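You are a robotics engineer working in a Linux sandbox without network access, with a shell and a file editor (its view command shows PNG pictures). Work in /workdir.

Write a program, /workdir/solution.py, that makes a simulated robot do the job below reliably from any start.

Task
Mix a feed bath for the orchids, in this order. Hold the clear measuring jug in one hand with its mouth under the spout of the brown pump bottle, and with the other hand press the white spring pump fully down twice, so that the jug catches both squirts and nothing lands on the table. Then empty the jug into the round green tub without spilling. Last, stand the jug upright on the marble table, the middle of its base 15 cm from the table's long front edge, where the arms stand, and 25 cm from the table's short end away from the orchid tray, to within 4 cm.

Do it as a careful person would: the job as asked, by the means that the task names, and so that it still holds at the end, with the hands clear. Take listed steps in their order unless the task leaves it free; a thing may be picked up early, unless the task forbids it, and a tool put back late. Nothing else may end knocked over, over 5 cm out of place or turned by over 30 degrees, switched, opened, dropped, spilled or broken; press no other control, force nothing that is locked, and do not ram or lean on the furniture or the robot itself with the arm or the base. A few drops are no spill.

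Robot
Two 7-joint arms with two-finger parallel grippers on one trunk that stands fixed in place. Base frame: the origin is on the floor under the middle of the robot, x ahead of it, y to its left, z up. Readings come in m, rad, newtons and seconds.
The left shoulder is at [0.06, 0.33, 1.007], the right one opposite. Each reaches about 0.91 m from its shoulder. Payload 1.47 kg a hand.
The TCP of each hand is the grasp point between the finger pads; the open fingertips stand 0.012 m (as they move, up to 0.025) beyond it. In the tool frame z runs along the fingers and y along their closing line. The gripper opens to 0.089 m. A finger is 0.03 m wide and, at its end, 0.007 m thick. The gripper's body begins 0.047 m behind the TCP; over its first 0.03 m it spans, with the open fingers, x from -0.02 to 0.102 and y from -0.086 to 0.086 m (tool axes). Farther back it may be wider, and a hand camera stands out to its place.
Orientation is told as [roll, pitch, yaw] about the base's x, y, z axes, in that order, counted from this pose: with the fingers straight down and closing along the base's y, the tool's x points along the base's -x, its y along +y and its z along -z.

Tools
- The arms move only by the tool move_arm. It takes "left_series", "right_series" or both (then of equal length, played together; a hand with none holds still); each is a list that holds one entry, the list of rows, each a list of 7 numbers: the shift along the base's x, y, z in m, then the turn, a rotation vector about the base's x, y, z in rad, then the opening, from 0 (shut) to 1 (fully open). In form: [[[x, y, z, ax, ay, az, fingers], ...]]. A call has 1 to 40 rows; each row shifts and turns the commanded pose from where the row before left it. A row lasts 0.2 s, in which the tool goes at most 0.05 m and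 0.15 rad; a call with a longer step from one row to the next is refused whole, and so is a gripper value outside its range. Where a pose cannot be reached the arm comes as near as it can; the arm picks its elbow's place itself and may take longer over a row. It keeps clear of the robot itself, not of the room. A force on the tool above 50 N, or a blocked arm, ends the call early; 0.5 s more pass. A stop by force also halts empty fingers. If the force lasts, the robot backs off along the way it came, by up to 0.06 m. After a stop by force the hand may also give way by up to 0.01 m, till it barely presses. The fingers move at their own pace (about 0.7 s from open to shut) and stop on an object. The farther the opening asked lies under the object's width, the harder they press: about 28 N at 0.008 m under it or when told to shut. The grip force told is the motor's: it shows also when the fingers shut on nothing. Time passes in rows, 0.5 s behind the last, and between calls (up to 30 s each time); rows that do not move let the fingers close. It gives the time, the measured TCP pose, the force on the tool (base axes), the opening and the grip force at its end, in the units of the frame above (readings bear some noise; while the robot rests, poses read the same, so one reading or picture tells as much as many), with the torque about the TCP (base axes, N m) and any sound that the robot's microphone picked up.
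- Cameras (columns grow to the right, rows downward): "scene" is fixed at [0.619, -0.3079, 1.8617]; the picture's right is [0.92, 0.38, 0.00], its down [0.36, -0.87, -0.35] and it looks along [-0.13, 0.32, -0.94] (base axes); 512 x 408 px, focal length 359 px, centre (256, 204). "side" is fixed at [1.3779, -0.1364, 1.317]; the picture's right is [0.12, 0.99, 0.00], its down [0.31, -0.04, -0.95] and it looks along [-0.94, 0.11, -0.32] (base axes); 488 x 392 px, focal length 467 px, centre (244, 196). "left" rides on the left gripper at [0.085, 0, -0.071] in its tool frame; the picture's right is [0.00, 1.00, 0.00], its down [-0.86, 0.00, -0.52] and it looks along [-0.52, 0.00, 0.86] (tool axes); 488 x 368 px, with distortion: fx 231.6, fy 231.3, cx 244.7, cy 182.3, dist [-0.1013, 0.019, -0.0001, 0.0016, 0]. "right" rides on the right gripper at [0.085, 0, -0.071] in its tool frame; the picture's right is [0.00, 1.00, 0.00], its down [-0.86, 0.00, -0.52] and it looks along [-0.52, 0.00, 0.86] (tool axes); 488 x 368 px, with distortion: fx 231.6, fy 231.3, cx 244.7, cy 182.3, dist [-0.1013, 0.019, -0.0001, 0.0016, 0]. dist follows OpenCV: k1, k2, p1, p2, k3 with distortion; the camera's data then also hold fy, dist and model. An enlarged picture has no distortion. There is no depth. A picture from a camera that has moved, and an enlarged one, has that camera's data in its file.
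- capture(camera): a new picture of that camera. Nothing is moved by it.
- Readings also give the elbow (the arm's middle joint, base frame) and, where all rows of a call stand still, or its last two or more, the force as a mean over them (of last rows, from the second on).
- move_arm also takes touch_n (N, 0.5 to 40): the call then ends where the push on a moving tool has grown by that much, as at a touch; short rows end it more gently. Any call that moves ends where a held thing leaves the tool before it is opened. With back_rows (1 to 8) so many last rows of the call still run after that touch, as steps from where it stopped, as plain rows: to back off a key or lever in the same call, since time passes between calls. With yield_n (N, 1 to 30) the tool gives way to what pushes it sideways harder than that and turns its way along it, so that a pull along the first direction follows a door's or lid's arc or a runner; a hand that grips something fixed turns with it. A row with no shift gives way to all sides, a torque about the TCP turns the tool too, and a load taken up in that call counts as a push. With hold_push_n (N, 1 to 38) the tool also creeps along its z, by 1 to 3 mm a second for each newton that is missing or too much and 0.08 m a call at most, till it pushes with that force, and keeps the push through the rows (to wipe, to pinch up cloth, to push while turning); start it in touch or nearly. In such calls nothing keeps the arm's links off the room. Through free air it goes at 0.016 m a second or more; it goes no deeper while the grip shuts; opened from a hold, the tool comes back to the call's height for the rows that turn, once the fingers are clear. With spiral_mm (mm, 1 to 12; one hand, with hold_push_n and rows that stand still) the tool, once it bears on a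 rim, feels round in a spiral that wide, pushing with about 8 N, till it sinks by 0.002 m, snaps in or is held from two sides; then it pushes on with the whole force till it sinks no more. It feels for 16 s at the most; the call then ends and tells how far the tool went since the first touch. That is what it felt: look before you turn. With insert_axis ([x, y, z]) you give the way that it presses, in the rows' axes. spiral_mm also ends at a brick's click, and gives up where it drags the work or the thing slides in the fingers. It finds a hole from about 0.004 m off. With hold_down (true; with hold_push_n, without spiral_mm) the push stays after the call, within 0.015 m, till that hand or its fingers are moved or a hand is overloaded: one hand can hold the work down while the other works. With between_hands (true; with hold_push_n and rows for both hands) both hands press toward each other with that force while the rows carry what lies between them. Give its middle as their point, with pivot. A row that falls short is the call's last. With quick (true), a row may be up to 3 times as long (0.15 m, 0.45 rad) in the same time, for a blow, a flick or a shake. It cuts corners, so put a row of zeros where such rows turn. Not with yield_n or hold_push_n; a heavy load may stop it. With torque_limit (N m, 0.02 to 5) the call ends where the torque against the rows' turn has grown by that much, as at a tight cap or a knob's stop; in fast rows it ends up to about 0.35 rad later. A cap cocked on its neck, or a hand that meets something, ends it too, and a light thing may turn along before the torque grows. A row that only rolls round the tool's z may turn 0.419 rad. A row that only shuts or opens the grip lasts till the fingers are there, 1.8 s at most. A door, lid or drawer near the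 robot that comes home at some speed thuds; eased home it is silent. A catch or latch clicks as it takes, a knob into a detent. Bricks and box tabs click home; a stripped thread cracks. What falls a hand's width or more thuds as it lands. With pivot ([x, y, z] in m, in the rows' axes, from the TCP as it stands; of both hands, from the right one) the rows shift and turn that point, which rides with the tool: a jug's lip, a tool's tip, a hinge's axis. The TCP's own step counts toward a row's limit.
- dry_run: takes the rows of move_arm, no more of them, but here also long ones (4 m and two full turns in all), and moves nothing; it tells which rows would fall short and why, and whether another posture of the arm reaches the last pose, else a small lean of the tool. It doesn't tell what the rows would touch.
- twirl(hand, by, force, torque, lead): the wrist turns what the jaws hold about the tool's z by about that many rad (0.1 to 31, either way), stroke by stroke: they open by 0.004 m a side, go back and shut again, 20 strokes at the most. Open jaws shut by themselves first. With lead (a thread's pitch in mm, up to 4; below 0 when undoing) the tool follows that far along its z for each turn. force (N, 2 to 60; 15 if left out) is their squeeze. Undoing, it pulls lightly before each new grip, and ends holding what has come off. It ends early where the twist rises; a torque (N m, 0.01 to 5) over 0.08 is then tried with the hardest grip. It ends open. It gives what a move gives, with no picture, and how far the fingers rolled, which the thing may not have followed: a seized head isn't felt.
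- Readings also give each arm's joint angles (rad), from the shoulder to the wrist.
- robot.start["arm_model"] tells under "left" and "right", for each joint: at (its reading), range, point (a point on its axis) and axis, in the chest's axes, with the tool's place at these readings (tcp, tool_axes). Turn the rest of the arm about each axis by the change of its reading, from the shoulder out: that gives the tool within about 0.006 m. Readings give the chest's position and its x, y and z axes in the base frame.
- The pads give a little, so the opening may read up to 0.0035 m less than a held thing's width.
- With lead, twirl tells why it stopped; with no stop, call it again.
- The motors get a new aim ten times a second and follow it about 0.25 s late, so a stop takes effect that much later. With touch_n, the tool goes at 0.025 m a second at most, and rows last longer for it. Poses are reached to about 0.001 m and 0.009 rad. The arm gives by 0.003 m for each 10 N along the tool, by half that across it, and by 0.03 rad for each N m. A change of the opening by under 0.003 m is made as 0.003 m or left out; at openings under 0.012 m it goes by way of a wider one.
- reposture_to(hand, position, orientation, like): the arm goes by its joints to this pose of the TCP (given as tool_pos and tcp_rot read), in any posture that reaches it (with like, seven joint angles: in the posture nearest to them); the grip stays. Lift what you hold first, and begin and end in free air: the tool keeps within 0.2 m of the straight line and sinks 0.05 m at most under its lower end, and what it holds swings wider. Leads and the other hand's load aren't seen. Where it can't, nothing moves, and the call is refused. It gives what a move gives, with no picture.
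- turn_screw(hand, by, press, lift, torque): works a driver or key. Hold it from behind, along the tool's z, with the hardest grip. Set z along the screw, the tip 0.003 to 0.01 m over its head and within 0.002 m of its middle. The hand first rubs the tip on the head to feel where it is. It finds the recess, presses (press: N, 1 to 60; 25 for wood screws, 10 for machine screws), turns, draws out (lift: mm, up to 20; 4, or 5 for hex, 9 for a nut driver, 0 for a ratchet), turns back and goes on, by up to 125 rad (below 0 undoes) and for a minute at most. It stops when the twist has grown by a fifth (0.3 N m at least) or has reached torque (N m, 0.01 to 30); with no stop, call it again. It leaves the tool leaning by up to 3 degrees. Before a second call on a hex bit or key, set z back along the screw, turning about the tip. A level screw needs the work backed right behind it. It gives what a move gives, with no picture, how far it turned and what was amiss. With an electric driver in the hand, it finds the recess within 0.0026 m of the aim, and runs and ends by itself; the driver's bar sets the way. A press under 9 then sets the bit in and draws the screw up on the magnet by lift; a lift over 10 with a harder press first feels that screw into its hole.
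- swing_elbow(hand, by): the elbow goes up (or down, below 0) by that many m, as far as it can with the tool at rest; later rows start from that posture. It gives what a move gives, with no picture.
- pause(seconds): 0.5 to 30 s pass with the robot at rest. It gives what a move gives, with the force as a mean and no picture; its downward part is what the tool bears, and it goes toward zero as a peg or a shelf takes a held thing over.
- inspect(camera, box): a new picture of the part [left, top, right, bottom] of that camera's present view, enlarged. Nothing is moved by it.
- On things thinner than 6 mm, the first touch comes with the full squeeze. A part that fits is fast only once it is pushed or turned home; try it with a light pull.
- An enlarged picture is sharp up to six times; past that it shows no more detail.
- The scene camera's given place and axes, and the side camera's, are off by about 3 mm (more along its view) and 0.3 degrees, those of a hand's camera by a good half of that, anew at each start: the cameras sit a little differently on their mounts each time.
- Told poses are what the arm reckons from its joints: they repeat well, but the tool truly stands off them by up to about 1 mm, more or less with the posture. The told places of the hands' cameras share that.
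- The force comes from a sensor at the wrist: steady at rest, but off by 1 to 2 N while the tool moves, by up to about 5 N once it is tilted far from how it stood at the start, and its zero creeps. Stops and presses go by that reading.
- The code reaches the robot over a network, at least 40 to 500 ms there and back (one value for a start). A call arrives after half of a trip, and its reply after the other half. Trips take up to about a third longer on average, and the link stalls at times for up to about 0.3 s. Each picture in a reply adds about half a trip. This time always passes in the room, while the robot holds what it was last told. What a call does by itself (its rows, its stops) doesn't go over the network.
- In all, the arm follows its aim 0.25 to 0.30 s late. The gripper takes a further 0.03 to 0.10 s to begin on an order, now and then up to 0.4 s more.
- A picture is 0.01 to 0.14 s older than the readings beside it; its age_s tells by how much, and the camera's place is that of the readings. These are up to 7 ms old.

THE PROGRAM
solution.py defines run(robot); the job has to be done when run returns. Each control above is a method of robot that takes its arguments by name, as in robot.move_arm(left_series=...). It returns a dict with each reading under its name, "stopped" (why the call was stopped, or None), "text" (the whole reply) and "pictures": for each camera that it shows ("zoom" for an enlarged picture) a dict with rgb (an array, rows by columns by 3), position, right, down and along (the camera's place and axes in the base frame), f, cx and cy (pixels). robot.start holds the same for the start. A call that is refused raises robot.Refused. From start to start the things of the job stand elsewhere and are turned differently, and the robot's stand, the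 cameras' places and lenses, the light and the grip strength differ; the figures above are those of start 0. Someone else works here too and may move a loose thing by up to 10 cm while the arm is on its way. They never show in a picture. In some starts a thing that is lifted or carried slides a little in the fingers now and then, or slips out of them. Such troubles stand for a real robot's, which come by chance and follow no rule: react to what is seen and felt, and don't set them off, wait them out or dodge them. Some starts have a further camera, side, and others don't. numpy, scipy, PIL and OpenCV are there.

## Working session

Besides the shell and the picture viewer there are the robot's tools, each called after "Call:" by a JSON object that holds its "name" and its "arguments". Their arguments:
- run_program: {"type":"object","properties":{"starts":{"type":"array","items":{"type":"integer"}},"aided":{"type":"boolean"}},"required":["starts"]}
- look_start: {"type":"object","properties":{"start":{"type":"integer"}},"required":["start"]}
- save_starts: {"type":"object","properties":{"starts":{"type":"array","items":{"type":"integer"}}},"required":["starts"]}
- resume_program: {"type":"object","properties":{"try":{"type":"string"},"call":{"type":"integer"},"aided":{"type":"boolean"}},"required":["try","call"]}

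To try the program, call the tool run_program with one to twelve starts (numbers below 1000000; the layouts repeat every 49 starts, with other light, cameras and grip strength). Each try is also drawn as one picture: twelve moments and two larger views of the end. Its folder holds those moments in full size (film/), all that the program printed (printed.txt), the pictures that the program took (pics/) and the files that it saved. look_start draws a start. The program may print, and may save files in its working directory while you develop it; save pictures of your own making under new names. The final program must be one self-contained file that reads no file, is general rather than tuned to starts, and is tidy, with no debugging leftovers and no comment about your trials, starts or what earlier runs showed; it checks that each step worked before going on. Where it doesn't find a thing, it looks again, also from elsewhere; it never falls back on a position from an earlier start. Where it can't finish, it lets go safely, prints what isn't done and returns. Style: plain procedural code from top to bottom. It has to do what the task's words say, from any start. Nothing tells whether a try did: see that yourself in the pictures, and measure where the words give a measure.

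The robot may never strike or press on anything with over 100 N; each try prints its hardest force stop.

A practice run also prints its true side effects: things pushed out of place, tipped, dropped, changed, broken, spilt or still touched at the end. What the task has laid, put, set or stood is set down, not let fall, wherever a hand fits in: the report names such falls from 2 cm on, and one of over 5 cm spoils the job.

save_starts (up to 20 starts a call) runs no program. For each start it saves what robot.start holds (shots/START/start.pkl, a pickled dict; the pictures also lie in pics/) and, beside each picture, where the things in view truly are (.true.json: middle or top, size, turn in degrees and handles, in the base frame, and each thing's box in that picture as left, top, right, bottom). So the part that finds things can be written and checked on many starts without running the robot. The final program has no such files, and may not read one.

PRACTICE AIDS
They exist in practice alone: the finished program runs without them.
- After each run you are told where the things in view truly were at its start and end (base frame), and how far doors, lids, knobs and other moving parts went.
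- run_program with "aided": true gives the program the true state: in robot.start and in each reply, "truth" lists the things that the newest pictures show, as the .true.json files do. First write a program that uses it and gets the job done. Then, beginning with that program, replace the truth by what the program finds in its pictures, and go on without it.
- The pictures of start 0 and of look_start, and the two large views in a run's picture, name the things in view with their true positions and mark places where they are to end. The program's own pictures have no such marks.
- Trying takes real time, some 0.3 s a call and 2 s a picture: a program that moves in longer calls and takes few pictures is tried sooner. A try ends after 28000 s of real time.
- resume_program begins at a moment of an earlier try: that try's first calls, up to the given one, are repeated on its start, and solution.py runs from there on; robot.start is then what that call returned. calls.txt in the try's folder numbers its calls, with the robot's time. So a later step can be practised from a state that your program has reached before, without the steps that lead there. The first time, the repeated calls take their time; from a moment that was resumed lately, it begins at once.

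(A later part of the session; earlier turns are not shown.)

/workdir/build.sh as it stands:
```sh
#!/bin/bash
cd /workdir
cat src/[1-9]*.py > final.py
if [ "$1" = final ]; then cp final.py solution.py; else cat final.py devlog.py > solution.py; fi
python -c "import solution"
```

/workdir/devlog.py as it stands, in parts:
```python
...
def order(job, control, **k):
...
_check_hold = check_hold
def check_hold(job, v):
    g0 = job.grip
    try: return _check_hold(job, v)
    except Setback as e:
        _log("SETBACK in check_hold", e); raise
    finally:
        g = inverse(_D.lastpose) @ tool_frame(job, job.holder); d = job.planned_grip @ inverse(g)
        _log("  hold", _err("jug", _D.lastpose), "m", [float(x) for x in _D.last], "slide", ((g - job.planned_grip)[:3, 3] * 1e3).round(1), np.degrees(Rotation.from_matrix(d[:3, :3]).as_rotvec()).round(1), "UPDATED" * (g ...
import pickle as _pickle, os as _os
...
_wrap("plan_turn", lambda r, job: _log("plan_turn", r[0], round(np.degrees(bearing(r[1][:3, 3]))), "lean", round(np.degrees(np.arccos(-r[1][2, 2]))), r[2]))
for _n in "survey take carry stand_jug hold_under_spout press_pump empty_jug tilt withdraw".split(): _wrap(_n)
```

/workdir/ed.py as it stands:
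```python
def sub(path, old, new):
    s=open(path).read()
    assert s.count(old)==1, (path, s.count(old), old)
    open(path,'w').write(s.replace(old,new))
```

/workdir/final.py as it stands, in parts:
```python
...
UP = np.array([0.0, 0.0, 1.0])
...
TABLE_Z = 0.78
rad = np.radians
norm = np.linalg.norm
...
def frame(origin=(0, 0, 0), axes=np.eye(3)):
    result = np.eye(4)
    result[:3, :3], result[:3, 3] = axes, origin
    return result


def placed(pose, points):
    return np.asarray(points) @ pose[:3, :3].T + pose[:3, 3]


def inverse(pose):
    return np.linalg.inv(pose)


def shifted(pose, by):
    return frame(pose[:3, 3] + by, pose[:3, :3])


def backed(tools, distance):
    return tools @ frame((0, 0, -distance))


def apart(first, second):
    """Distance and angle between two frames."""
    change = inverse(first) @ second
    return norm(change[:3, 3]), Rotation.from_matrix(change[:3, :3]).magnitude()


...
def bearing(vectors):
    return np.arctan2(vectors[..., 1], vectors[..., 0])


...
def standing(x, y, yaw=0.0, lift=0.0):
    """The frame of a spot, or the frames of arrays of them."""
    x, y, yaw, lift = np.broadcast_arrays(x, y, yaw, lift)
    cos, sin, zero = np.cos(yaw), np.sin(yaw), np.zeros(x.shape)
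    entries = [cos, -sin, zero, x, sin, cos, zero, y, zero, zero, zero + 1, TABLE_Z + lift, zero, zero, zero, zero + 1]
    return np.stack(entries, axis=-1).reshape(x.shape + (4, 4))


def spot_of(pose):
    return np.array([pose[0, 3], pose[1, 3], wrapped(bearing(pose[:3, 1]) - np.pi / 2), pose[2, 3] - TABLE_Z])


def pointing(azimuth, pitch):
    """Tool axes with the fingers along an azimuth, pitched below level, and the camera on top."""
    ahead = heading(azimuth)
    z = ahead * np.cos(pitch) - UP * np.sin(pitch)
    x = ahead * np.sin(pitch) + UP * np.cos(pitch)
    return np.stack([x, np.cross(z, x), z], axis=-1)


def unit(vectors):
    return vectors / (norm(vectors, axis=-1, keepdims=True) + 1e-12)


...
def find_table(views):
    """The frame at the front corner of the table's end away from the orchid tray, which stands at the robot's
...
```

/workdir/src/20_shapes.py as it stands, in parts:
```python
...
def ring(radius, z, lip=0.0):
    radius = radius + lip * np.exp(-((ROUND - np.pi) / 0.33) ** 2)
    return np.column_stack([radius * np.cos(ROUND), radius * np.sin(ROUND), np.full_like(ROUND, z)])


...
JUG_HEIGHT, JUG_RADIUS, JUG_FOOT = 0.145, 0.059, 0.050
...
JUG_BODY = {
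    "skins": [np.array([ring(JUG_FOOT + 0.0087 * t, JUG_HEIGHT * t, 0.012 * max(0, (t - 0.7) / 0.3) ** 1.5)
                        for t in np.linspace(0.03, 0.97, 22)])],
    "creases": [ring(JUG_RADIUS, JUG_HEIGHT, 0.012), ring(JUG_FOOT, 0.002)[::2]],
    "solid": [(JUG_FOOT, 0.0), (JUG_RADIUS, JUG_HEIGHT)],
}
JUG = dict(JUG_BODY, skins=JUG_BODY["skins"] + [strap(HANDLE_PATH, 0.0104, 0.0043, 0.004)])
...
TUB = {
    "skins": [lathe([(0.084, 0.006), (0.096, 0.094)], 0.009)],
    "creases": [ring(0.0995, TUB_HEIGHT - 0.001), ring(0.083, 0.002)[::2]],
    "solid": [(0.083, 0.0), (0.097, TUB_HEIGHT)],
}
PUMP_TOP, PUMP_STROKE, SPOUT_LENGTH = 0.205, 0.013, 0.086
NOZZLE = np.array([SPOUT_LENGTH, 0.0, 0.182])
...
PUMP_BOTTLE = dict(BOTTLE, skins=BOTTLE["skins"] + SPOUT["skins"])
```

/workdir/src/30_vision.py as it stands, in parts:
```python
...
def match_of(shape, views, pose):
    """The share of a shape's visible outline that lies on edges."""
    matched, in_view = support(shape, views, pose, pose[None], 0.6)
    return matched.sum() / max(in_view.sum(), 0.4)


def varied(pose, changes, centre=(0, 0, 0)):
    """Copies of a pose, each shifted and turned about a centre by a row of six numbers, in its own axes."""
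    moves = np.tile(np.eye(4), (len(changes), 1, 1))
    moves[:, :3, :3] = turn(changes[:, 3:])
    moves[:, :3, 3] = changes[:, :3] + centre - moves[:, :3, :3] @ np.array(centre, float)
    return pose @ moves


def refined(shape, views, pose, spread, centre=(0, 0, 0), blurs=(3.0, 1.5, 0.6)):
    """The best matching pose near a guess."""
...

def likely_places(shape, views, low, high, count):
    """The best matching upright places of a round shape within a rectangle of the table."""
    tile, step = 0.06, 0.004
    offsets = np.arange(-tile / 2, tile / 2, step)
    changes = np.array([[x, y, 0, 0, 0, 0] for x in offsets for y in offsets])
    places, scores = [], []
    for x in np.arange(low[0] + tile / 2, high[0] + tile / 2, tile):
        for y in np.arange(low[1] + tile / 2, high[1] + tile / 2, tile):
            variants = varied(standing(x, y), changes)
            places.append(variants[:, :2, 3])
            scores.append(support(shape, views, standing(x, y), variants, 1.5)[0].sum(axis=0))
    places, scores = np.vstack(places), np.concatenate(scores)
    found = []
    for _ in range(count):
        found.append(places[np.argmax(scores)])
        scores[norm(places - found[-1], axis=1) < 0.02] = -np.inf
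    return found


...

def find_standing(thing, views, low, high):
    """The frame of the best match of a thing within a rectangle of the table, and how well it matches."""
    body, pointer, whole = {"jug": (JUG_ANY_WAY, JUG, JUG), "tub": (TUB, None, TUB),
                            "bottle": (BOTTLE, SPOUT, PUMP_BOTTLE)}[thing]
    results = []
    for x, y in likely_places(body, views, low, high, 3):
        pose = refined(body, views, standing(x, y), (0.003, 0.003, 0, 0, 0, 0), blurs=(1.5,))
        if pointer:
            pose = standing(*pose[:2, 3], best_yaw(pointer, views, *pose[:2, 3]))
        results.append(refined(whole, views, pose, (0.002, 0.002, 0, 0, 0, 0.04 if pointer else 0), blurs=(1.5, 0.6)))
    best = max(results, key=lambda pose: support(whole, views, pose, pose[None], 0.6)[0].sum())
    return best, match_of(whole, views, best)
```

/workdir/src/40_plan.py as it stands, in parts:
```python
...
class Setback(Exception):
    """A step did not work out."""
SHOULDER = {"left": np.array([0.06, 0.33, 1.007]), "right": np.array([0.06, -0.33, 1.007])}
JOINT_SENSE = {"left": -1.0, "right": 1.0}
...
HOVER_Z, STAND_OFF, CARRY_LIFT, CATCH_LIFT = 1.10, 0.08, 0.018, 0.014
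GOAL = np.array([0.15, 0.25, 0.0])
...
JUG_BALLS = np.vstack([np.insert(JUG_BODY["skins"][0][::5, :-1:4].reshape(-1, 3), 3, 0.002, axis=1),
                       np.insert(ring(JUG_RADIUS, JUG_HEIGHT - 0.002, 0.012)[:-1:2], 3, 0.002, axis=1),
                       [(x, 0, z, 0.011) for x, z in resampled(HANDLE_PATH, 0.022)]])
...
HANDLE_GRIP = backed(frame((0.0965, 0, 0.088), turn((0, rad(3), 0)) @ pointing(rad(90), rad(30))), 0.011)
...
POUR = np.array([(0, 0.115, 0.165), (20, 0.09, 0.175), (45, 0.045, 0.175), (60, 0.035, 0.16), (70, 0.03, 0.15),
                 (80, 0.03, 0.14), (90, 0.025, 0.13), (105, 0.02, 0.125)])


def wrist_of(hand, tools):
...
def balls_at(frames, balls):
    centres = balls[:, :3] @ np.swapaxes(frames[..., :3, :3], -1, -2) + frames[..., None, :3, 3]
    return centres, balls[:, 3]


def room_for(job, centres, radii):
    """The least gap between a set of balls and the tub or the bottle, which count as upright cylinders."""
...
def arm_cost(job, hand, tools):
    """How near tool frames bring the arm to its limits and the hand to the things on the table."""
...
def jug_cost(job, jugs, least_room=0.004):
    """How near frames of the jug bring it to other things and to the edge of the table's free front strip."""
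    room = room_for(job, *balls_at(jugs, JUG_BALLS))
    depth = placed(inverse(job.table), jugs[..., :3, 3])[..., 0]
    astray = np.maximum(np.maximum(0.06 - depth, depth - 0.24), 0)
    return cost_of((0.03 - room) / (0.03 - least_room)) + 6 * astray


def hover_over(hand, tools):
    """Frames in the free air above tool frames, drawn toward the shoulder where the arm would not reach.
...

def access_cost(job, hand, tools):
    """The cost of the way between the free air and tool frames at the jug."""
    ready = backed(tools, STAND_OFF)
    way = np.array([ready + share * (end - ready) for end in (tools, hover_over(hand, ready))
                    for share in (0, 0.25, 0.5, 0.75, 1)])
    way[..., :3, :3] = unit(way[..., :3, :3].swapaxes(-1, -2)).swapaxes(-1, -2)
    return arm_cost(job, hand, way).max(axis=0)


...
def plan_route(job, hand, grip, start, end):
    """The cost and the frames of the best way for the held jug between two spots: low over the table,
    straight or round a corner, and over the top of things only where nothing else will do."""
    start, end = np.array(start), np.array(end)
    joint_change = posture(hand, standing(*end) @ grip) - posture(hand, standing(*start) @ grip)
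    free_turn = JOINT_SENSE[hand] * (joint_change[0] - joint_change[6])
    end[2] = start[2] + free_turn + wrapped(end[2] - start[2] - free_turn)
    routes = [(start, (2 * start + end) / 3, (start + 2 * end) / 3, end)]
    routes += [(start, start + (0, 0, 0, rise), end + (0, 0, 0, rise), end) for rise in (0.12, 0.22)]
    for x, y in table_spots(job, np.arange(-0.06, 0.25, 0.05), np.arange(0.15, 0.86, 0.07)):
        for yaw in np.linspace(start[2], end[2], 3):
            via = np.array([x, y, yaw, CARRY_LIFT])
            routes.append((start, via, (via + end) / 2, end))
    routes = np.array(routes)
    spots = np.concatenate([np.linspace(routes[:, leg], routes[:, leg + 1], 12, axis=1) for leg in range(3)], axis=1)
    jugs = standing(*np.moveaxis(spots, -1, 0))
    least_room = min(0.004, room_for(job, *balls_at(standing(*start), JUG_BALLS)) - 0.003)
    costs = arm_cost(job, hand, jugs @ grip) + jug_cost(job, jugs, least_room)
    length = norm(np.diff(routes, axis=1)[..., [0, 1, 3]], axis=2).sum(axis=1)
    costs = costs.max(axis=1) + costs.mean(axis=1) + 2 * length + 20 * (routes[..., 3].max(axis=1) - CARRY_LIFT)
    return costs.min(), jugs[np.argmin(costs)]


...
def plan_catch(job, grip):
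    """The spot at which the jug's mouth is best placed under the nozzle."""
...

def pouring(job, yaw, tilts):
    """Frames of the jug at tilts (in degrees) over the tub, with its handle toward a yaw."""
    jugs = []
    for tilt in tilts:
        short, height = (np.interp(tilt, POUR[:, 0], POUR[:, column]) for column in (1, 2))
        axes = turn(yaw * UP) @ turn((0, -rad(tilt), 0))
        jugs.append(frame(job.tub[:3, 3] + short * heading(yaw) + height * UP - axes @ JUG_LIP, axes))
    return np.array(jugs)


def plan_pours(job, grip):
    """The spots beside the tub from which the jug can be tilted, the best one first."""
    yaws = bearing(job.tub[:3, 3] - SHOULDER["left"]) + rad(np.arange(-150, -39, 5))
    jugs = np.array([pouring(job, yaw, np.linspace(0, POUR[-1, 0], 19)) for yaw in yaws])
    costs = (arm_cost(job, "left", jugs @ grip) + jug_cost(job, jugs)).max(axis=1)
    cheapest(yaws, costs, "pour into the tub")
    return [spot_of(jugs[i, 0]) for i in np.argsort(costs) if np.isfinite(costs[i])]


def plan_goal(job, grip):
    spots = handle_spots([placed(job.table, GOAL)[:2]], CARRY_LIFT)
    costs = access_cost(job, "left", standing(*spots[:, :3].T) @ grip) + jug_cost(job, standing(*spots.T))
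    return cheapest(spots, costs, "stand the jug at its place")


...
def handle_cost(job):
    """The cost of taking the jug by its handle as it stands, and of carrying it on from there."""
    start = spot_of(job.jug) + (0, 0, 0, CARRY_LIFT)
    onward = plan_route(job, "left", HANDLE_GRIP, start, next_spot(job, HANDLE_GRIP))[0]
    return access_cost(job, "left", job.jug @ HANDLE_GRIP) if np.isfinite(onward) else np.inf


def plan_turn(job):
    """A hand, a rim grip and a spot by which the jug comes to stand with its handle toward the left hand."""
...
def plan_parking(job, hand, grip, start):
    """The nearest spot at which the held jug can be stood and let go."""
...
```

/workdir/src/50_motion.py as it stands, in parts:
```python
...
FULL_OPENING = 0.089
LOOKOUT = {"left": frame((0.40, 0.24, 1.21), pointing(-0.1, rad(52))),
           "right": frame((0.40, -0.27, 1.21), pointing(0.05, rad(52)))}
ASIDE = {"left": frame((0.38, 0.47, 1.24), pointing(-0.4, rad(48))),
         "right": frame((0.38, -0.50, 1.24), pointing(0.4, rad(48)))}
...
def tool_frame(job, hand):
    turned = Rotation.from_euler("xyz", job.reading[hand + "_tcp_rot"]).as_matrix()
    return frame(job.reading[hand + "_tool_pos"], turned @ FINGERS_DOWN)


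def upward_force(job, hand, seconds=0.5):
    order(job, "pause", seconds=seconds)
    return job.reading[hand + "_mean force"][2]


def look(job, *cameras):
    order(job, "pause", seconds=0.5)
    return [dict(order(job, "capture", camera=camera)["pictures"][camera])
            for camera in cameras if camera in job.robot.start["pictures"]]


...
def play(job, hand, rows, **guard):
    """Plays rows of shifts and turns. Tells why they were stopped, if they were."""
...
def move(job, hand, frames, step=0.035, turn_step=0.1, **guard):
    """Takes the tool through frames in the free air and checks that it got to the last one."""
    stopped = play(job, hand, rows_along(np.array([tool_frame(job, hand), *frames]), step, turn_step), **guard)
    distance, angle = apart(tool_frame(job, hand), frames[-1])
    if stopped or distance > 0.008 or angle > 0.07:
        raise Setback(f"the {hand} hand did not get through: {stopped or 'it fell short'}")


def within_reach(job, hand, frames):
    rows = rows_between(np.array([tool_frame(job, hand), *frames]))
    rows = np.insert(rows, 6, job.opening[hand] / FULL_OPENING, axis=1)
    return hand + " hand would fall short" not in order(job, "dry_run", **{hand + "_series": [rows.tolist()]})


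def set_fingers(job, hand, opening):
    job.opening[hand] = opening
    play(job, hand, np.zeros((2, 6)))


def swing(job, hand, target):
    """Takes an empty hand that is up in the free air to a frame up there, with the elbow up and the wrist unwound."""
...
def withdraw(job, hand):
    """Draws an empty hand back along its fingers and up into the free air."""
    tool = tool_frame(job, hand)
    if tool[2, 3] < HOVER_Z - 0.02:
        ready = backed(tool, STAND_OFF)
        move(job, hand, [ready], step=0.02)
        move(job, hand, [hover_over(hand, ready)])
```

View /workdir/v/z.png

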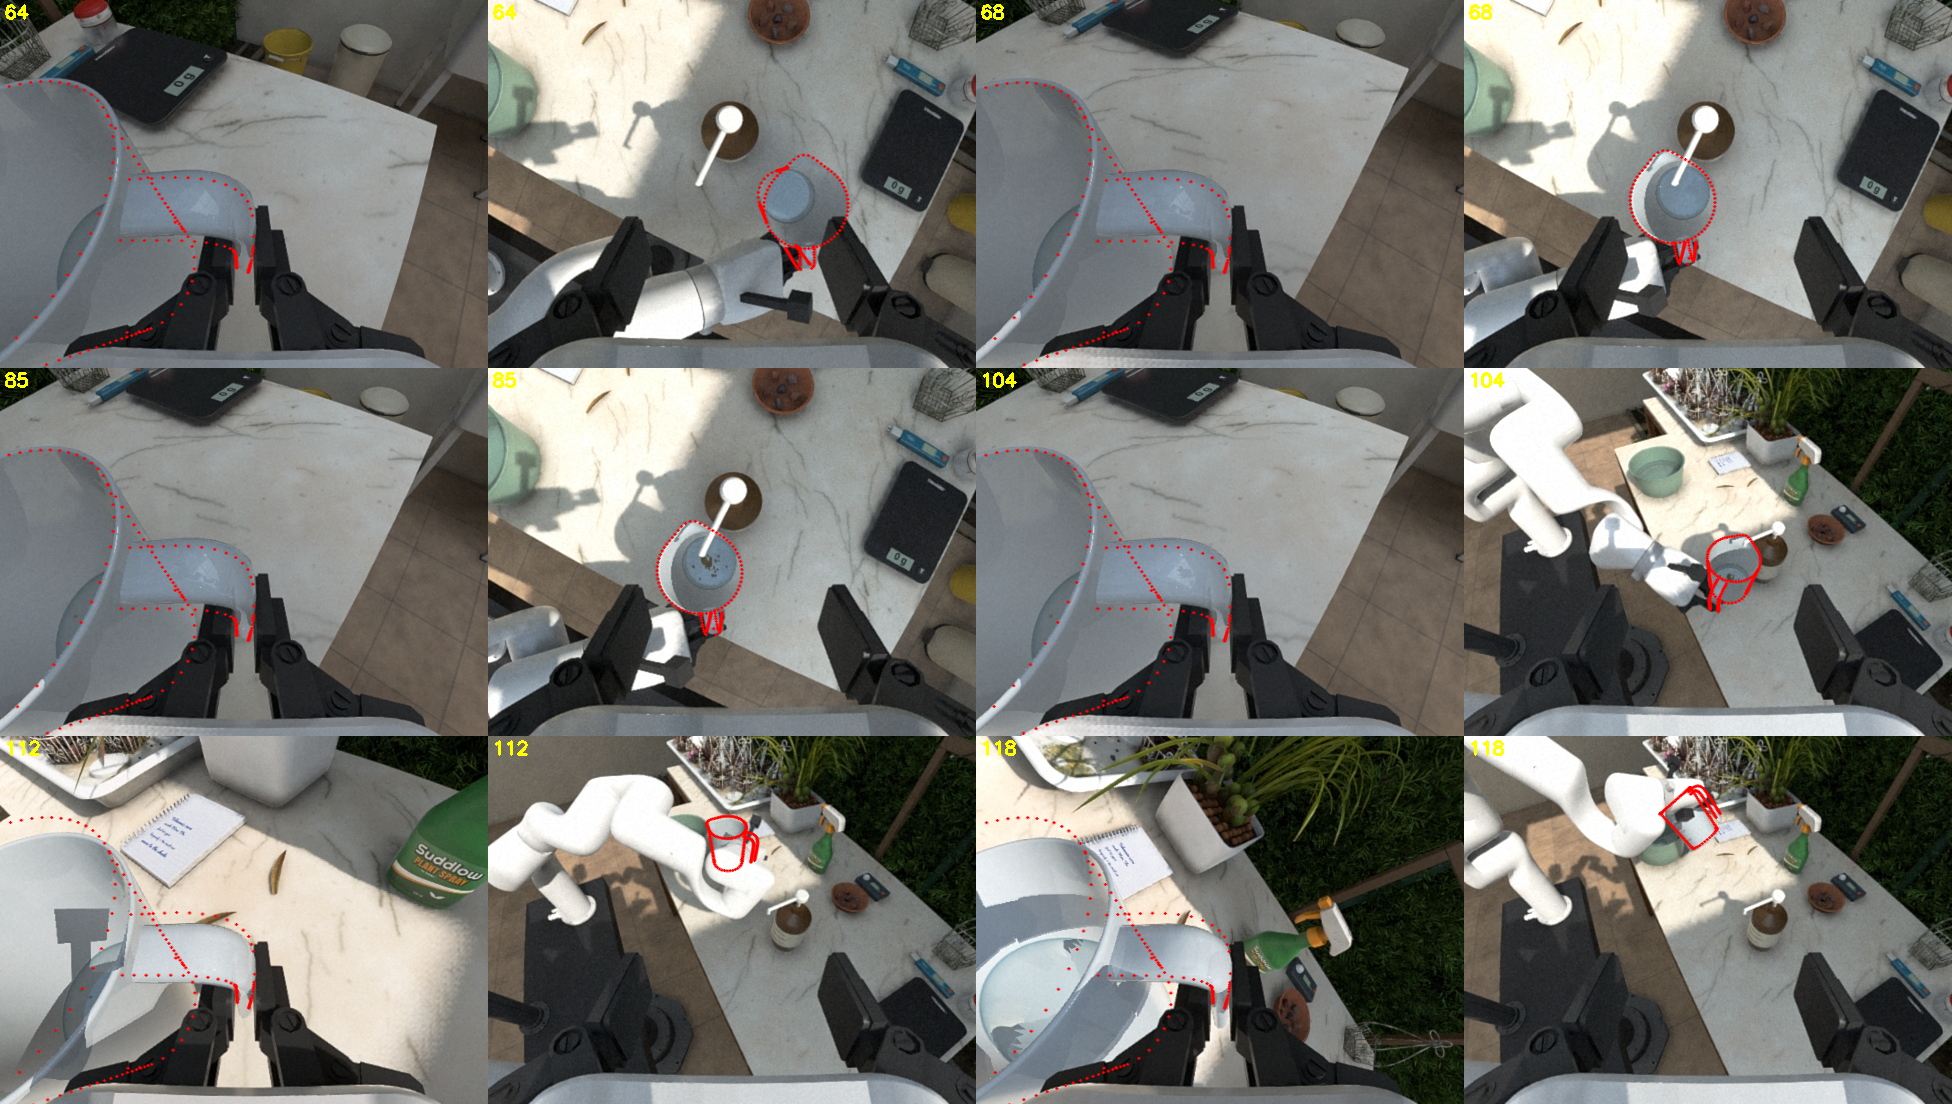

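```bash
cd /workdir; cat > p1.py <<'E'
from ed import sub
# --- vision: places taken by other things
sub('src/30_vision.py','''def likely_places(shape, views, low, high, count):
    """The best matching upright places of a round shape within a rectangle of the table."""''','''def likely_places(shape, views, low, high, taken):
    """The three best matching upright places of a round shape in a rectangle of the table, outside of taken discs."""''')
sub('src/30_vision.py','''    found = []
    for _ in range(count):
''','''    for middle, radius in taken:
        scores[norm(places - middle, axis=1) < radius] = -np.inf
    found = []
    for _ in range(3):
''')
sub('src/30_vision.py','def find_standing(thing, views, low, high):','def find_standing(thing, views, low, high, taken):')
sub('src/30_vision.py','likely_places(body, views, low, high, 3)','likely_places(body, views, low, high, taken)')
# --- planning
sub('src/40_plan.py','''def access_cost(job, hand, tools):
    """The cost of the way between the free air and tool frames at the jug."""
    ready = backed(tools, STAND_OFF)
    way = np.array([ready + share * (end - ready) for end in (tools, hover_over(hand, ready))
                    for share in (0, 0.25, 0.5, 0.75, 1)])
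''','''def drawn_off(tools):
    """Frames with the fingers just clear of the jug. From the side they leave level, below the handle's top bar."""
    back, clear = -tools[..., :3, 2], tools.copy()
    clear[..., :3, 3] += 0.06 * np.where(back[..., 2:] < 0.7, unit(back * (1, 1, 0)), back)
    return clear


def access_cost(job, hand, tools):
    """The cost of the way between the free air and tool frames at the jug."""
    ready = backed(tools, STAND_OFF)
    way = np.array([ready + share * (end - ready) for end in (tools, hover_over(hand, ready))
                    for share in (0, 0.25, 0.5, 0.75, 1)] + [drawn_off(tools)])
''')
sub('src/40_plan.py','''    least_room = min(0.004, room_for(job, *balls_at(standing(*start), JUG_BALLS)) - 0.003)
    costs = arm_cost(job, hand, jugs @ grip) + jug_cost(job, jugs, least_room)
''','''    # A way that starts in a tight place may lead out of it.
    costs = arm_cost(job, hand, jugs @ grip)
    costs[np.logical_and.accumulate(np.isinf(costs), axis=1)] = 6
    costs += jug_cost(job, jugs, min(0.004, room_for(job, *balls_at(standing(*start), JUG_BALLS)) - 0.003))
''')
sub('src/50_motion.py','''    """Draws an empty hand back along its fingers and up into the free air."""
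    tool = tool_frame(job, hand)
    if tool[2, 3] < HOVER_Z - 0.02:
        ready = backed(tool, STAND_OFF)
        move(job, hand, [ready], step=0.02)
        move(job, hand, [hover_over(hand, ready)])''','''    """Draws an empty hand back and up into the free air."""
    tool = tool_frame(job, hand)
    if tool[2, 3] < HOVER_Z - 0.02:
        ready = backed(tool, STAND_OFF)
        move(job, hand, [drawn_off(tool)], step=0.012)
        move(job, hand, [ready, hover_over(hand, ready)])''')
E
python p1.py
cat > src/60_task.py <<'E'


# ---------------------------------------------------------------- keeping track of the things

SHAPE = {"tub": TUB, "bottle": PUMP_BOTTLE, "jug": JUG}
LEAST_MATCH = {"table": 0.25, "tub": 0.45, "bottle": 0.38, "jug": 0.33}


def search(job, thing, views, low, high):
    """Finds a thing in a rectangle of the table. The faint jug is not sought where the others stand."""
    taken = [(job.tub[:2, 3], 0.13), (job.bottle[:2, 3], 0.08)] if thing == "jug" else []
    return find_standing(thing, views, low, high, taken)


def survey(job):
    """Finds the table and the three things in turn, from further places and with further cameras if need be."""
    missing = list(LEAST_MATCH)
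    for lookouts, fixed_cameras in ((LOOKOUT, ()), (ASIDE, ("scene",)), (LOOKOUT, ("scene", "side"))):
        for hand in sorted(SHOULDER, key=lambda hand: -JOINT_SENSE[hand] * tool_frame(job, hand)[1, 3]):
            set_fingers(job, hand, FULL_OPENING)
            swing(job, hand, lookouts[hand])
        views = look(job, "left", "right", *fixed_cameras)
        for thing in list(missing):
            if thing == "table":
                pose, match = find_table(views)
            else:
                pose, match = search(job, thing, views, *placed(job.table, [(0, 0.04, 0), (0.4, 1.2, 0)]))
            if match < LEAST_MATCH[thing]:
                break
            setattr(job, thing, pose)
            missing.remove(thing)
        if not missing:
            return
    raise Setback(f"the {missing[0]} is not to be seen")


def shows(views, thing, pose):
    """Whether at least one view, which nothing blocks, shows the thing at a pose."""
    return max(match_of(SHAPE[thing], [view], pose) for view in views) >= LEAST_MATCH[thing]


def has_moved(job, thing, views):
    """Finds a standing thing anew near its last place and tells whether someone has moved it."""
    before = getattr(job, thing)
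    spread = (0.005, 0.005, 0, 0, 0, 0 if thing == "tub" else 0.04)
    pose = refined(SHAPE[thing], views, before, spread, blurs=(5.0, 2.5, 1.2, 0.6))
    if not shows(views, thing, pose):
        pose = search(job, thing, views, before[:2, 3] - 0.12, before[:2, 3] + 0.12)[0]
    distance, angle = apart(before, pose)
    moved = distance > 0.012 or angle > 0.2
    if moved and not shows(views, thing, pose):
        raise Setback(f"the {thing} is no longer to be seen where it was")
    setattr(job, thing, pose)
    return moved


def expect_jug(job):
    if has_moved(job, "jug", look(job, "left", "right")):
        raise Setback("the jug has been moved")


def held_jug(job):
    return tool_frame(job, job.holder) @ inverse(job.grip)


def bears_jug(job):
    return job.unloaded - upward_force(job, job.holder) > 0.9


def check_hold(job, views, height=JUG_HEIGHT):
    """Sees how the jug hangs in the left hand. Allows for a slide of its lowest point, and of its axis at a height,
    and gives the hold up if it has slid far or is gone."""
    jug = refined(JUG, views, held_jug(job), (0.001, 0.003, 0.004, 0.04, 0.02, 0.02), job.grip[:3, 3],
                  blurs=(5.0, 2.5, 1.2, 0.6))
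    if not shows(views, "jug", jug):
        raise Setback("the jug is not to be seen in the hand")
    change = inverse(held_jug(job)) @ jug
    slide = np.r_[placed(change, height * UP)[:2], placed(change, ring(JUG_FOOT, 0))[:, 2].min()]
    if norm(slide) > 0.008:
        job.grip = shifted(job.grip, -slide)
    if apart(job.grip, HANDLE_GRIP)[0] > 0.032 or apart(change, np.eye(4))[1] > rad(15):
        raise Setback("the jug has slid in the fingers")


# ---------------------------------------------------------------- handling the jug

HANDLE_OPENING, RIM_OPENING = 0.027, 0.036


def take(job, hand, grip, opening):
    """Takes the standing jug with a grip and lifts it a little."""
    other = "left" if hand == "right" else "right"
    swing(job, other, ASIDE[other])
    swing(job, hand, hover_over(hand, backed(job.jug @ grip, STAND_OFF)))
    job.opening[hand] = opening
    expect_jug(job)
    for distance in (STAND_OFF, 0.045):
        move(job, hand, [backed(job.jug @ grip, distance)], step=0.025)
        expect_jug(job)
    job.unloaded = upward_force(job, hand)
    move(job, hand, [backed(job.jug @ grip, 0.014)], step=0.006, touch_n=6)
    set_fingers(job, hand, opening - 0.008)
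    move(job, hand, [job.jug @ grip], step=0.005, touch_n=6)
    set_fingers(job, hand, 0)
    job.holder, job.grip, job.release = hand, grip, opening - 0.006
    move(job, hand, [shifted(job.jug @ grip, CARRY_LIFT * UP)], step=0.006)
    if not bears_jug(job):
        raise Setback("the hand does not bear the jug")


def carry(job, spot):
    cost, jugs = plan_route(job, job.holder, job.grip, spot_of(held_jug(job)), spot)
    if not np.isfinite(cost):
        raise Setback("there is no free way for the jug")
    move(job, job.holder, jugs @ job.grip, step=0.02, turn_step=0.08)


def release(job):
    hand, job.holder = job.holder, None
    set_fingers(job, hand, job.release)
    withdraw(job, hand)


def stand_jug(job):
    """Lowers the held jug until the table bears it, lets go and draws the hand away."""
    rows = int((max(spot_of(held_jug(job))[3], 0) + 0.02) / 0.002)
    touched = play(job, job.holder, [(0, 0, -0.002, 0, 0, 0)] * rows, touch_n=4)
    if not touched or spot_of(held_jug(job))[3] > 0.035:
        raise Setback("the jug has not come to stand on the table")
    release(job)


def let_go(job):
    """Stands a held jug on the table and brings both hands up into the free air."""
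    if job.holder and bears_jug(job):
        try:
            carry(job, plan_parking(job, job.holder, job.grip, spot_of(held_jug(job))))
        except Setback:
            if placed(inverse(job.table), held_jug(job)[:3, 3])[0] < JUG_FOOT:
                raise
        stand_jug(job)
    elif job.holder:
        release(job)
    for hand in SHOULDER:
        withdraw(job, hand)


def turn_jug(job):
    hand, grip, spot = plan_turn(job)
    take(job, hand, grip, RIM_OPENING)
    carry(job, spot)
    stand_jug(job)


# ---------------------------------------------------------------- the steps of the job

FINGERTIP_EDGE = np.array([-0.014, 0.0, 0.024])


def pressing(job):
    """The tool's frame with the shut fingertips on the middle of the pump's head."""
    head = placed(job.bottle, PUMP_TOP * UP)
    axes = pointing(bearing(head - SHOULDER["right"]) + rad(5), rad(62))
    return frame(head - axes @ FINGERTIP_EDGE, axes)


def hold_under_spout(job):
    """Brings the jug's mouth under the nozzle, and sees from both hands that it is there."""
    press = pressing(job)
    above = hover_over("right", shifted(press, 0.14 * UP - 0.1 * unit(press[:3, 2] * (1, 1, 0))))
    set_fingers(job, "right", FULL_OPENING)
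    swing(job, "right", above)
    for _ in range(5):
        views = look(job, "left", "right")
        has_moved(job, "bottle", views)
        check_hold(job, views)
        spot, jug, nozzle = plan_catch(job, job.grip), spot_of(held_jug(job)), placed(job.bottle, NOZZLE)[:2]
        if norm(jug[:2] - nozzle) < norm(spot[:2] - nozzle) + 0.005 and 0.006 < jug[3] < 0.025:
            return
        carry(job, spot)
    raise Setback("the jug's mouth does not stay under the spout")


def press_pump(job):
    """Presses the pump down until it gives no more, and lets it rise again."""
    press = pressing(job)
    set_fingers(job, "right", 0)
    move(job, "right", [shifted(press, 0.05 * UP)])
    move(job, "right", [shifted(press, 0.012 * UP)], step=0.012)
    free = upward_force(job, "right")
    touched = play(job, "right", [(0, 0, -0.0015, 0, 0, 0)] * 15, touch_n=3)
    top = tool_frame(job, "right")[2, 3]
    if not touched or abs(top - press[2, 3]) > 0.008:
        raise Setback("the fingers have not met the pump's head")
    down = np.r_[-UP - 0.1 * unit(press[:3, 2] * (1, 1, 0)), 0, 0, 0]
    ordered, travel = 0.0, 0.0
    for depth in [2 * PUMP_STROKE + 0.002] + [0.004] * 5:
        play(job, "right", [down * depth / 8] * 8)
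        force = upward_force(job, "right") - free
        gain = top - tool_frame(job, "right")[2, 3] - travel
        ordered, travel = ordered + depth, travel + gain
        if gain < 0.001 or force > 35 or travel > PUMP_STROKE + 0.006:
            break
    fully_down = force > 10 and PUMP_STROKE - 0.005 < travel < PUMP_STROKE + 0.006
    job.strokes += int(fully_down)
    play(job, "right", [-down * (ordered + 0.02) / 8] * 8)
    move(job, "right", [shifted(press, 0.05 * UP), hover_over("right", backed(press, STAND_OFF))], step=0.02)
    order(job, "pause", seconds=2)
    if not fully_down:
        raise Setback("the pump has not gone fully down")


def tub_has_moved(job):
    views = look(job, "left", "right", "scene", "side")
    check_hold(job, views[:2])
    return has_moved(job, "tub", views)


def reachable_pour(job):
    for spot in plan_pours(job, job.grip)[:10]:
        cost, jugs = plan_route(job, "left", job.grip, spot_of(held_jug(job)), spot)
        jugs = np.vstack([jugs[2::3], pouring(job, spot[2], TILTS)])
        if np.isfinite(cost) and within_reach(job, "left", jugs @ job.grip):
            return spot
    raise Setback("the arm cannot tilt the jug over the tub")


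def jug_tilt(job):
    return np.degrees(np.arccos(min(held_jug(job)[2, 2], 1)))


def pour(job, yaw):
    """Tilts the jug part way, looks once more, pours slowly and waits for the last drops. Always rights it again."""
    jugs = pouring(job, yaw, TILTS)
    try:
        move(job, "left", jugs[TILTS <= 40] @ job.grip, step=0.02, turn_step=0.06)
        if not tub_has_moved(job):
            move(job, "left", jugs[TILTS >= 40] @ job.grip, step=0.02, turn_step=0.025)
            order(job, "pause", seconds=3)
            job.emptied = jug_tilt(job) > 100 and job.reading["left_width"] > 0.005
    finally:
        move(job, "left", jugs[TILTS <= jug_tilt(job)][::-1] @ job.grip, step=0.02, turn_step=0.07)


def empty_jug(job):
    """Takes the jug to the tub, which the right hand watches, and empties it there."""
    post = np.array([0.36, -0.3, 1.27])
    set_fingers(job, "right", FULL_OPENING)
    swing(job, "right", frame(post, pointing(bearing(job.tub[:3, 3] - post) - rad(15), rad(25))))
    tub_has_moved(job)
    for _ in range(4):
        spot = reachable_pour(job)
        carry(job, spot)
        if not tub_has_moved(job):
            pour(job, spot[2])
        if job.emptied:
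            return
    raise Setback("the jug has not been emptied")


def stand_at_goal(job):
    swing(job, "right", ASIDE["right"])
    for height in (JUG_HEIGHT, 0.0):
        check_hold(job, look(job, "left", "right"), height)
        carry(job, plan_goal(job, job.grip))
    stand_jug(job)


def run(robot):
    job = SimpleNamespace(robot=robot, reading=robot.start, opening=dict.fromkeys(SHOULDER, FULL_OPENING),
                          holder=None, strokes=0, emptied=False)
    just_turned = False
    for _ in range(14):
        try:
            let_go(job)
            survey(job)
            if job.emptied and norm(job.jug[:3, 3] - placed(job.table, GOAL)) < 0.02:
                print("Done: both squirts are caught, the jug is emptied into the tub and stands at its place.")
                return
            if handle_cost(job) > (5 if just_turned else 0.7):
                turn_jug(job)
                just_turned = True
                continue
            just_turned = False
            take(job, "left", HANDLE_GRIP, HANDLE_OPENING)
            while job.strokes < 2:
                hold_under_spout(job)
                press_pump(job)
            if not job.emptied:
                empty_jug(job)
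            stand_at_goal(job)
        except Setback as setback:
            print(f"Setback: {setback}.")
    try:
        let_go(job)
    except Setback as setback:
        print(f"Setback: {setback}.")
    if job.strokes < 2:
        print(f"Not done: the pump is pressed {job.strokes} of 2 times.")
    if not job.emptied:
        print("Not done: the jug is not emptied into the tub.")
    print("Not done: the jug is not seen to stand at its place.")
E
python - <<'E'
from ed import sub
sub('src/40_plan.py','''(105, 0.02, 0.125)])
''','''(105, 0.02, 0.125)])
TILTS = np.arange(0, 106, 5)
''')
sub('src/40_plan.py','''def pouring(job, yaw, tilts):
    """Frames of the jug at tilts (in degrees) over the tub, with its handle toward a yaw."""
    jugs = []
    for tilt in tilts:''','''def pouring(job, yaw):
    """Frames of the jug as it tilts over the tub, with its handle toward a yaw."""
    jugs = []
    for tilt in TILTS:''')
sub('src/40_plan.py','pouring(job, yaw, np.linspace(0, POUR[-1, 0], 19))','pouring(job, yaw)')
sub('src/60_task.py','pouring(job, spot[2], TILTS)','pouring(job, spot[2])')
sub('src/60_task.py','pouring(job, yaw, TILTS)','pouring(job, yaw)')
sub('devlog.py','def check_hold(job, v):','def check_hold(job, v, *a):')
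sub('devlog.py','return _check_hold(job, v)','return _check_hold(job, v, *a)')
sub('devlog.py','''d = job.planned_grip @ inverse(g)''','''d = HANDLE_GRIP @ inverse(g)''')
sub('devlog.py','''((g - job.planned_grip)[:3, 3] * 1e3).round(1)''','''((g - HANDLE_GRIP)[:3, 3] * 1e3).round(1)''')
sub('devlog.py','''"UPDATED" * (g0 is not job.grip))''','''f"UPDATED {((job.grip - HANDLE_GRIP)[:3, 3] * 1e3).round()}" * (g0 is not job.grip))''')
sub('devlog.py','empty_jug tilt withdraw','empty_jug pour withdraw')
E
./build.sh
cat > c11.py <<'E'
exec(open('tv.py').read())
job=SimpleNamespace(tub=standing(0,0))
J=pouring(job,0.0)
C=HANDLE_GRIP[:3,3]
pts=JUG_BODY['skins'][0].reshape(-1,3);pts=np.vstack([pts,ring(JUG_FOOT,0),ring(JUG_RADIUS,JUG_HEIGHT,0.012)])
def gap(j):
    p=placed(j,pts);r=np.hypot(p[:,0],p[:,1]);z=p[:,2]-TABLE_Z
    wall=np.hypot(r-np.interp(z,[0,0.094,0.103],[0.084,0.096,0.099]),np.maximum(z-0.101,0))-0.002
    return wall.min()*1e3,z.min()*1e3
print(TILTS)
for name,ch in (('nominal',np.zeros(6)),('z-10',(0,0,-.01,0,0,0)),('rx10',(0,0,0,.17,0,0)),('all',(0,0.009,-0.01,.17,0,.05)),('all2',(0,-0.009,-0.01,-.17,0,.05)),('x-8',(-0.008,0,0,0,0,0))):
    g=np.array([gap(varied(j,np.array([ch],float),C)[0]) for j in J]);print(name,g[:,0].round().astype(int),g[:,1].min().round())
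print((J[:,2,3]-TABLE_Z).round(3))
E
python c11.py
```

```text
[  0   5  10  15  20  25  30  35  40  45  50  55  60  65  70  75  80  85  90  95 100 105]
nominal [30 30 30 30 31 30 29 28 29 30 32 33 34 36 38 40 41 42 44 48 53 58] 20.0
z-10 [30 29 29 30 31 29 28 27 28 29 31 32 34 35 37 39 41 42 43 48 53 57] 10.0
rx10 [30 30 30 30 32 30 29 28 29 30 32 33 35 36 38 40 41 42 44 49 53 58] 15.0
all [29 29 29 30 31 29 28 27 28 29 31 32 34 35 37 39 40 41 43 48 52 57] 4.0
all2 [30 29 29 30 31 29 28 28 28 30 31 33 34 35 37 39 40 41 43 47 52 57] 2.0
x-8 [22 22 22 22 24 22 21 20 21 22 24 25 26 28 30 32 33 34 36 40 45 50] 20.0
[0.02  0.029 0.04  0.051 0.063 0.074 0.085 0.097 0.11  0.123 0.131 0.14  0.149 0.158 0.167 0.176 0.185 0.193 0.201 0.212 0.222 0.231]
```

```bash
cd /workdir; python t3.py > t3.out; grep -c . t3.out; grep -E "FAIL|inf|HIGH" t3.out | cut -c1-260; grep -c TURN t3.out
```

```text
49
0 J(0.729,-0.021,179) h=inf TURN r at-50 lean24 a=0.09 ->(0.680,-0.010,-139) r=0.2 z=0.02 h=0.00 catch(0.616,-0.154,-121) r=1.0 off=28 gap=13 pour(0.642,0.089,-86) r=1.2 goal(0.630,-0.360,-170) r=1.5  2.9s
2 J(0.455,-0.196,116) h=inf TURN r at75 lean4 a=0.00 ->(0.460,-0.190,-142) r=0.0 z=0.02 h=0.00 catch(0.516,-0.046,-150) r=0.8 off=28 gap=13 pour(0.522,0.112,-84) r=1.3 goal(0.530,-0.260,-161) r=1.7  3.1s
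3 J(0.668,-0.255,-22) h=inf TURN r at-50 lean13 a=0.08 ->(0.630,-0.240,-135) r=0.1 z=0.02 h=0.00 catch(0.566,-0.096,-150) r=1.0 off=28 gap=12 pour(0.605,0.095,-85) r=1.0 goal(0.580,-0.310,-161) r=1.4  2.8s
5 J(0.526,-0.259,-46) h=inf TURN r at-135 lean4 a=0.00 ->(0.520,-0.230,-161) r=0.1 z=0.02 h=0.00 catch(0.516,-0.046,-150) r=0.9 off=28 gap=13 pour(0.603,0.215,-73) r=1.3 goal(0.530,-0.260,-161) r=1.7  3.0s
6 J(0.452,-0.143,-43) h=inf TURN l at-105 lean4 a=0.09 ->(0.460,-0.150,-140) r=0.0 z=0.02 h=0.00 catch(0.516,-0.046,-150) r=0.8 off=28 gap=13 pour(0.615,0.268,-54) r=1.7 goal(0.530,-0.260,-161) r=2.0  2.9s
7 J(0.557,-0.249,-38) h=inf TURN r at-50 lean4 a=0.00 ->(0.570,-0.200,-136) r=0.1 z=0.02 h=0.00 catch(0.566,-0.096,-150) r=0.9 off=28 gap=12 pour(0.530,-0.051,-106) r=0.8 goal(0.580,-0.310,-161) r=1.1  3.0s
9 J(0.494,-0.133,40) h=inf TURN r at135 lean4 a=0.06 ->(0.510,-0.190,-159) r=0.2 z=0.02 h=0.00 catch(0.566,-0.050,-147) r=0.8 off=28 gap=13 pour(0.637,0.190,-76) r=1.2 goal(0.580,-0.260,-159) r=1.6  3.2s
11 J(0.606,0.077,-41) h=inf TURN l at-135 lean4 a=0.04 ->(0.600,0.080,-115) r=0.0 z=0.02 h=0.01 catch(0.566,-0.096,-150) r=0.9 off=28 gap=12 pour(0.636,0.238,-71) r=1.3 goal(0.580,-0.310,-161) r=1.7  3.2s
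13 J(0.544,-0.254,33) h=inf TURN r at135 lean4 a=0.00 ->(0.560,-0.240,-149) r=0.0 z=0.02 h=0.00 catch(0.624,-0.116,-118) r=1.4 off=26 gap=5 pour(0.528,-0.150,-101) r=1.5 goal(0.630,-0.310,-158) r=1.1  3.0s
15 J(0.537,-0.105,117) h=inf TURN r at75 lean4 a=0.00 ->(0.540,-0.110,-153) r=0.2 z=0.02 h=0.00 catch(0.566,-0.050,-147) r=0.7 off=28 gap=13 pour(0.546,0.092,-86) r=1.0 goal(0.580,-0.260,-159) r=1.3  3.4s
16 J(0.511,-0.118,68) h=inf TURN r at135 lean4 a=0.00 ->(0.510,-0.240,-152) r=0.3 z=0.02 h=0.00 catch(0.566,-0.096,-150) r=0.8 off=28 gap=12 pour(0.563,0.007,-100) r=0.8 goal(0.580,-0.310,-161) r=1.1  3.3s
19 J(0.531,-0.246,125) h=inf TURN r at135 lean4 a=0.00 ->(0.510,-0.240,-152) r=0.0 z=0.02 h=0.00 catch(0.566,-0.096,-150) r=0.8 off=28 gap=12 pour(0.643,0.256,-69) r=1.3 goal(0.580,-0.310,-161) r=1.7  3.1s
20 J(0.522,-0.120,75) h=inf TURN r at105 lean4 a=0.01 ->(0.540,-0.200,-158) r=0.3 z=0.02 h=0.00 catch(0.566,-0.096,-150) r=0.8 off=28 gap=12 pour(0.610,0.198,-70) r=1.4 goal(0.580,-0.310,-161) r=1.8  3.2s
21 J(0.591,-0.250,-42) h=inf TURN r at-50 lean4 a=0.00 ->(0.590,-0.240,-137) r=0.0 z=0.02 h=0.00 catch(0.616,-0.100,-148) r=0.8 off=28 gap=12 pour(0.618,0.114,-83) r=1.1 goal(0.630,-0.310,-158) r=1.4  3.1s
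22 J(0.664,-0.303,7) h=inf TURN r at-50 lean13 a=0.10 ->(0.570,-0.250,-139) r=0.2 z=0.02 h=0.00 catch(0.566,-0.154,-144) r=0.8 off=28 gap=13 pour(0.568,0.013,-94) r=1.0 goal(0.580,-0.360,-163) r=1.3  3.1s
23 J(0.515,-0.186,128) h=inf TURN r at105 lean4 a=0.00 ->(0.510,-0.200,-160) r=0.0 z=0.02 h=0.00 catch(0.566,-0.096,-150) r=0.8 off=28 gap=12 pour(0.532,-0.051,-116) r=0.7 goal(0.580,-0.310,-161) r=0.9  3.2s
24 J(0.649,-0.265,167) h=inf TURN r at50 lean4 a=0.00 ->(0.580,-0.240,-138) r=0.4 z=0.02 h=0.00 catch(0.516,-0.104,-144) r=0.9 off=28 gap=13 pour(0.613,0.254,-51) r=1.8 goal(0.530,-0.310,-164) r=2.2  3.2s
26 J(0.497,-0.101,106) h=inf TURN r at105 lean4 a=0.00 ->(0.510,-0.150,-157) r=0.1 z=0.02 h=0.00 catch(0.566,-0.050,-147) r=0.7 off=28 gap=13 pour(0.544,0.030,-98) r=0.8 goal(0.580,-0.260,-159) r=1.1  2.9s
29 J(0.506,-0.145,18) h=inf TURN r at135 lean4 a=0.00 ->(0.510,-0.200,-150) r=0.8 z=0.02 h=0.00 catch(0.566,-0.096,-150) r=0.8 off=28 gap=12 pour(0.631,0.226,-72) r=1.3 goal(0.580,-0.310,-161) r=1.7  3.4s
30 J(0.508,-0.249,17) h=inf TURN r at-50 lean4 a=0.00 ->(0.510,-0.240,-142) r=0.0 z=0.02 h=0.00 catch(0.566,-0.096,-150) r=0.8 off=28 gap=12 pour(0.572,0.132,-77) r=1.3 goal(0.580,-0.310,-161) r=1.7  3.4s
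32 J(0.561,0.063,-6) h=inf TURN l at-105 lean4 a=0.09 ->(0.590,0.040,-119) r=0.1 z=0.02 h=0.00 catch(0.616,-0.100,-148) r=0.8 off=28 gap=12 pour(0.676,0.244,-71) r=1.3 goal(0.630,-0.310,-158) r=1.6  3.4s
33 J(0.515,-0.250,124) h=inf TURN r at-75 lean4 a=0.00 ->(0.510,-0.230,-141) r=0.0 z=0.02 h=0.00 catch(0.566,-0.050,-147) r=0.9 off=28 gap=13 pour(0.657,0.267,-68) r=1.3 goal(0.580,-0.260,-159) r=1.6  3.4s
38 J(0.539,-0.207,80) h=inf TURN r at105 lean4 a=0.00 ->(0.540,-0.190,-157) r=0.0 z=0.02 h=0.00 catch(0.566,-0.050,-147) r=0.8 off=28 gap=13 pour(0.685,0.328,-63) r=1.5 goal(0.580,-0.260,-159) r=1.8  3.5s
41 J(0.556,-0.348,-81) h=inf TURN r at-135 lean4 a=0.00 ->(0.550,-0.330,-163) r=0.0 z=0.02 h=0.00 catch(0.516,-0.150,-146) r=0.9 off=28 gap=13 pour(0.490,-0.033,-97) r=1.1 goal(0.530,-0.360,-166) r=1.4  3.7s
43 J(0.566,-0.195,13) h=inf TURN r at-50 lean4 a=0.09 ->(0.590,-0.150,-132) r=0.1 z=0.02 h=0.00 catch(0.616,-0.050,-124) r=0.8 off=28 gap=13 pour(0.679,0.325,-63) r=1.3 goal(0.630,-0.260,-156) r=1.7  3.7s
44 J(0.579,-0.332,-83) h=inf TURN r at-105 lean4 a=0.00 ->(0.570,-0.280,-150) r=0.1 z=0.02 h=0.00 catch(0.566,-0.096,-150) r=0.9 off=28 gap=12 pour(0.514,-0.003,-97) r=0.9 goal(0.580,-0.310,-161) r=1.2  3.4s
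45 J(0.530,-0.213,-4) h=inf TURN r at-75 lean4 a=0.00 ->(0.590,-0.250,-128) r=0.2 z=0.02 h=0.04 catch(0.616,-0.154,-121) r=0.8 off=28 gap=13 pour(0.578,-0.057,-100) r=0.9 goal(0.630,-0.360,-170) r=1.2  3.6s
48 J(0.459,-0.265,-20) h=inf TURN r at-135 lean4 a=0.00 ->(0.460,-0.240,-145) r=0.1 z=0.02 h=0.00 catch(0.516,-0.104,-144) r=0.8 off=28 gap=13 pour(0.476,-0.058,-104) r=0.9 goal(0.530,-0.310,-164) r=1.2  3.6s
40
```

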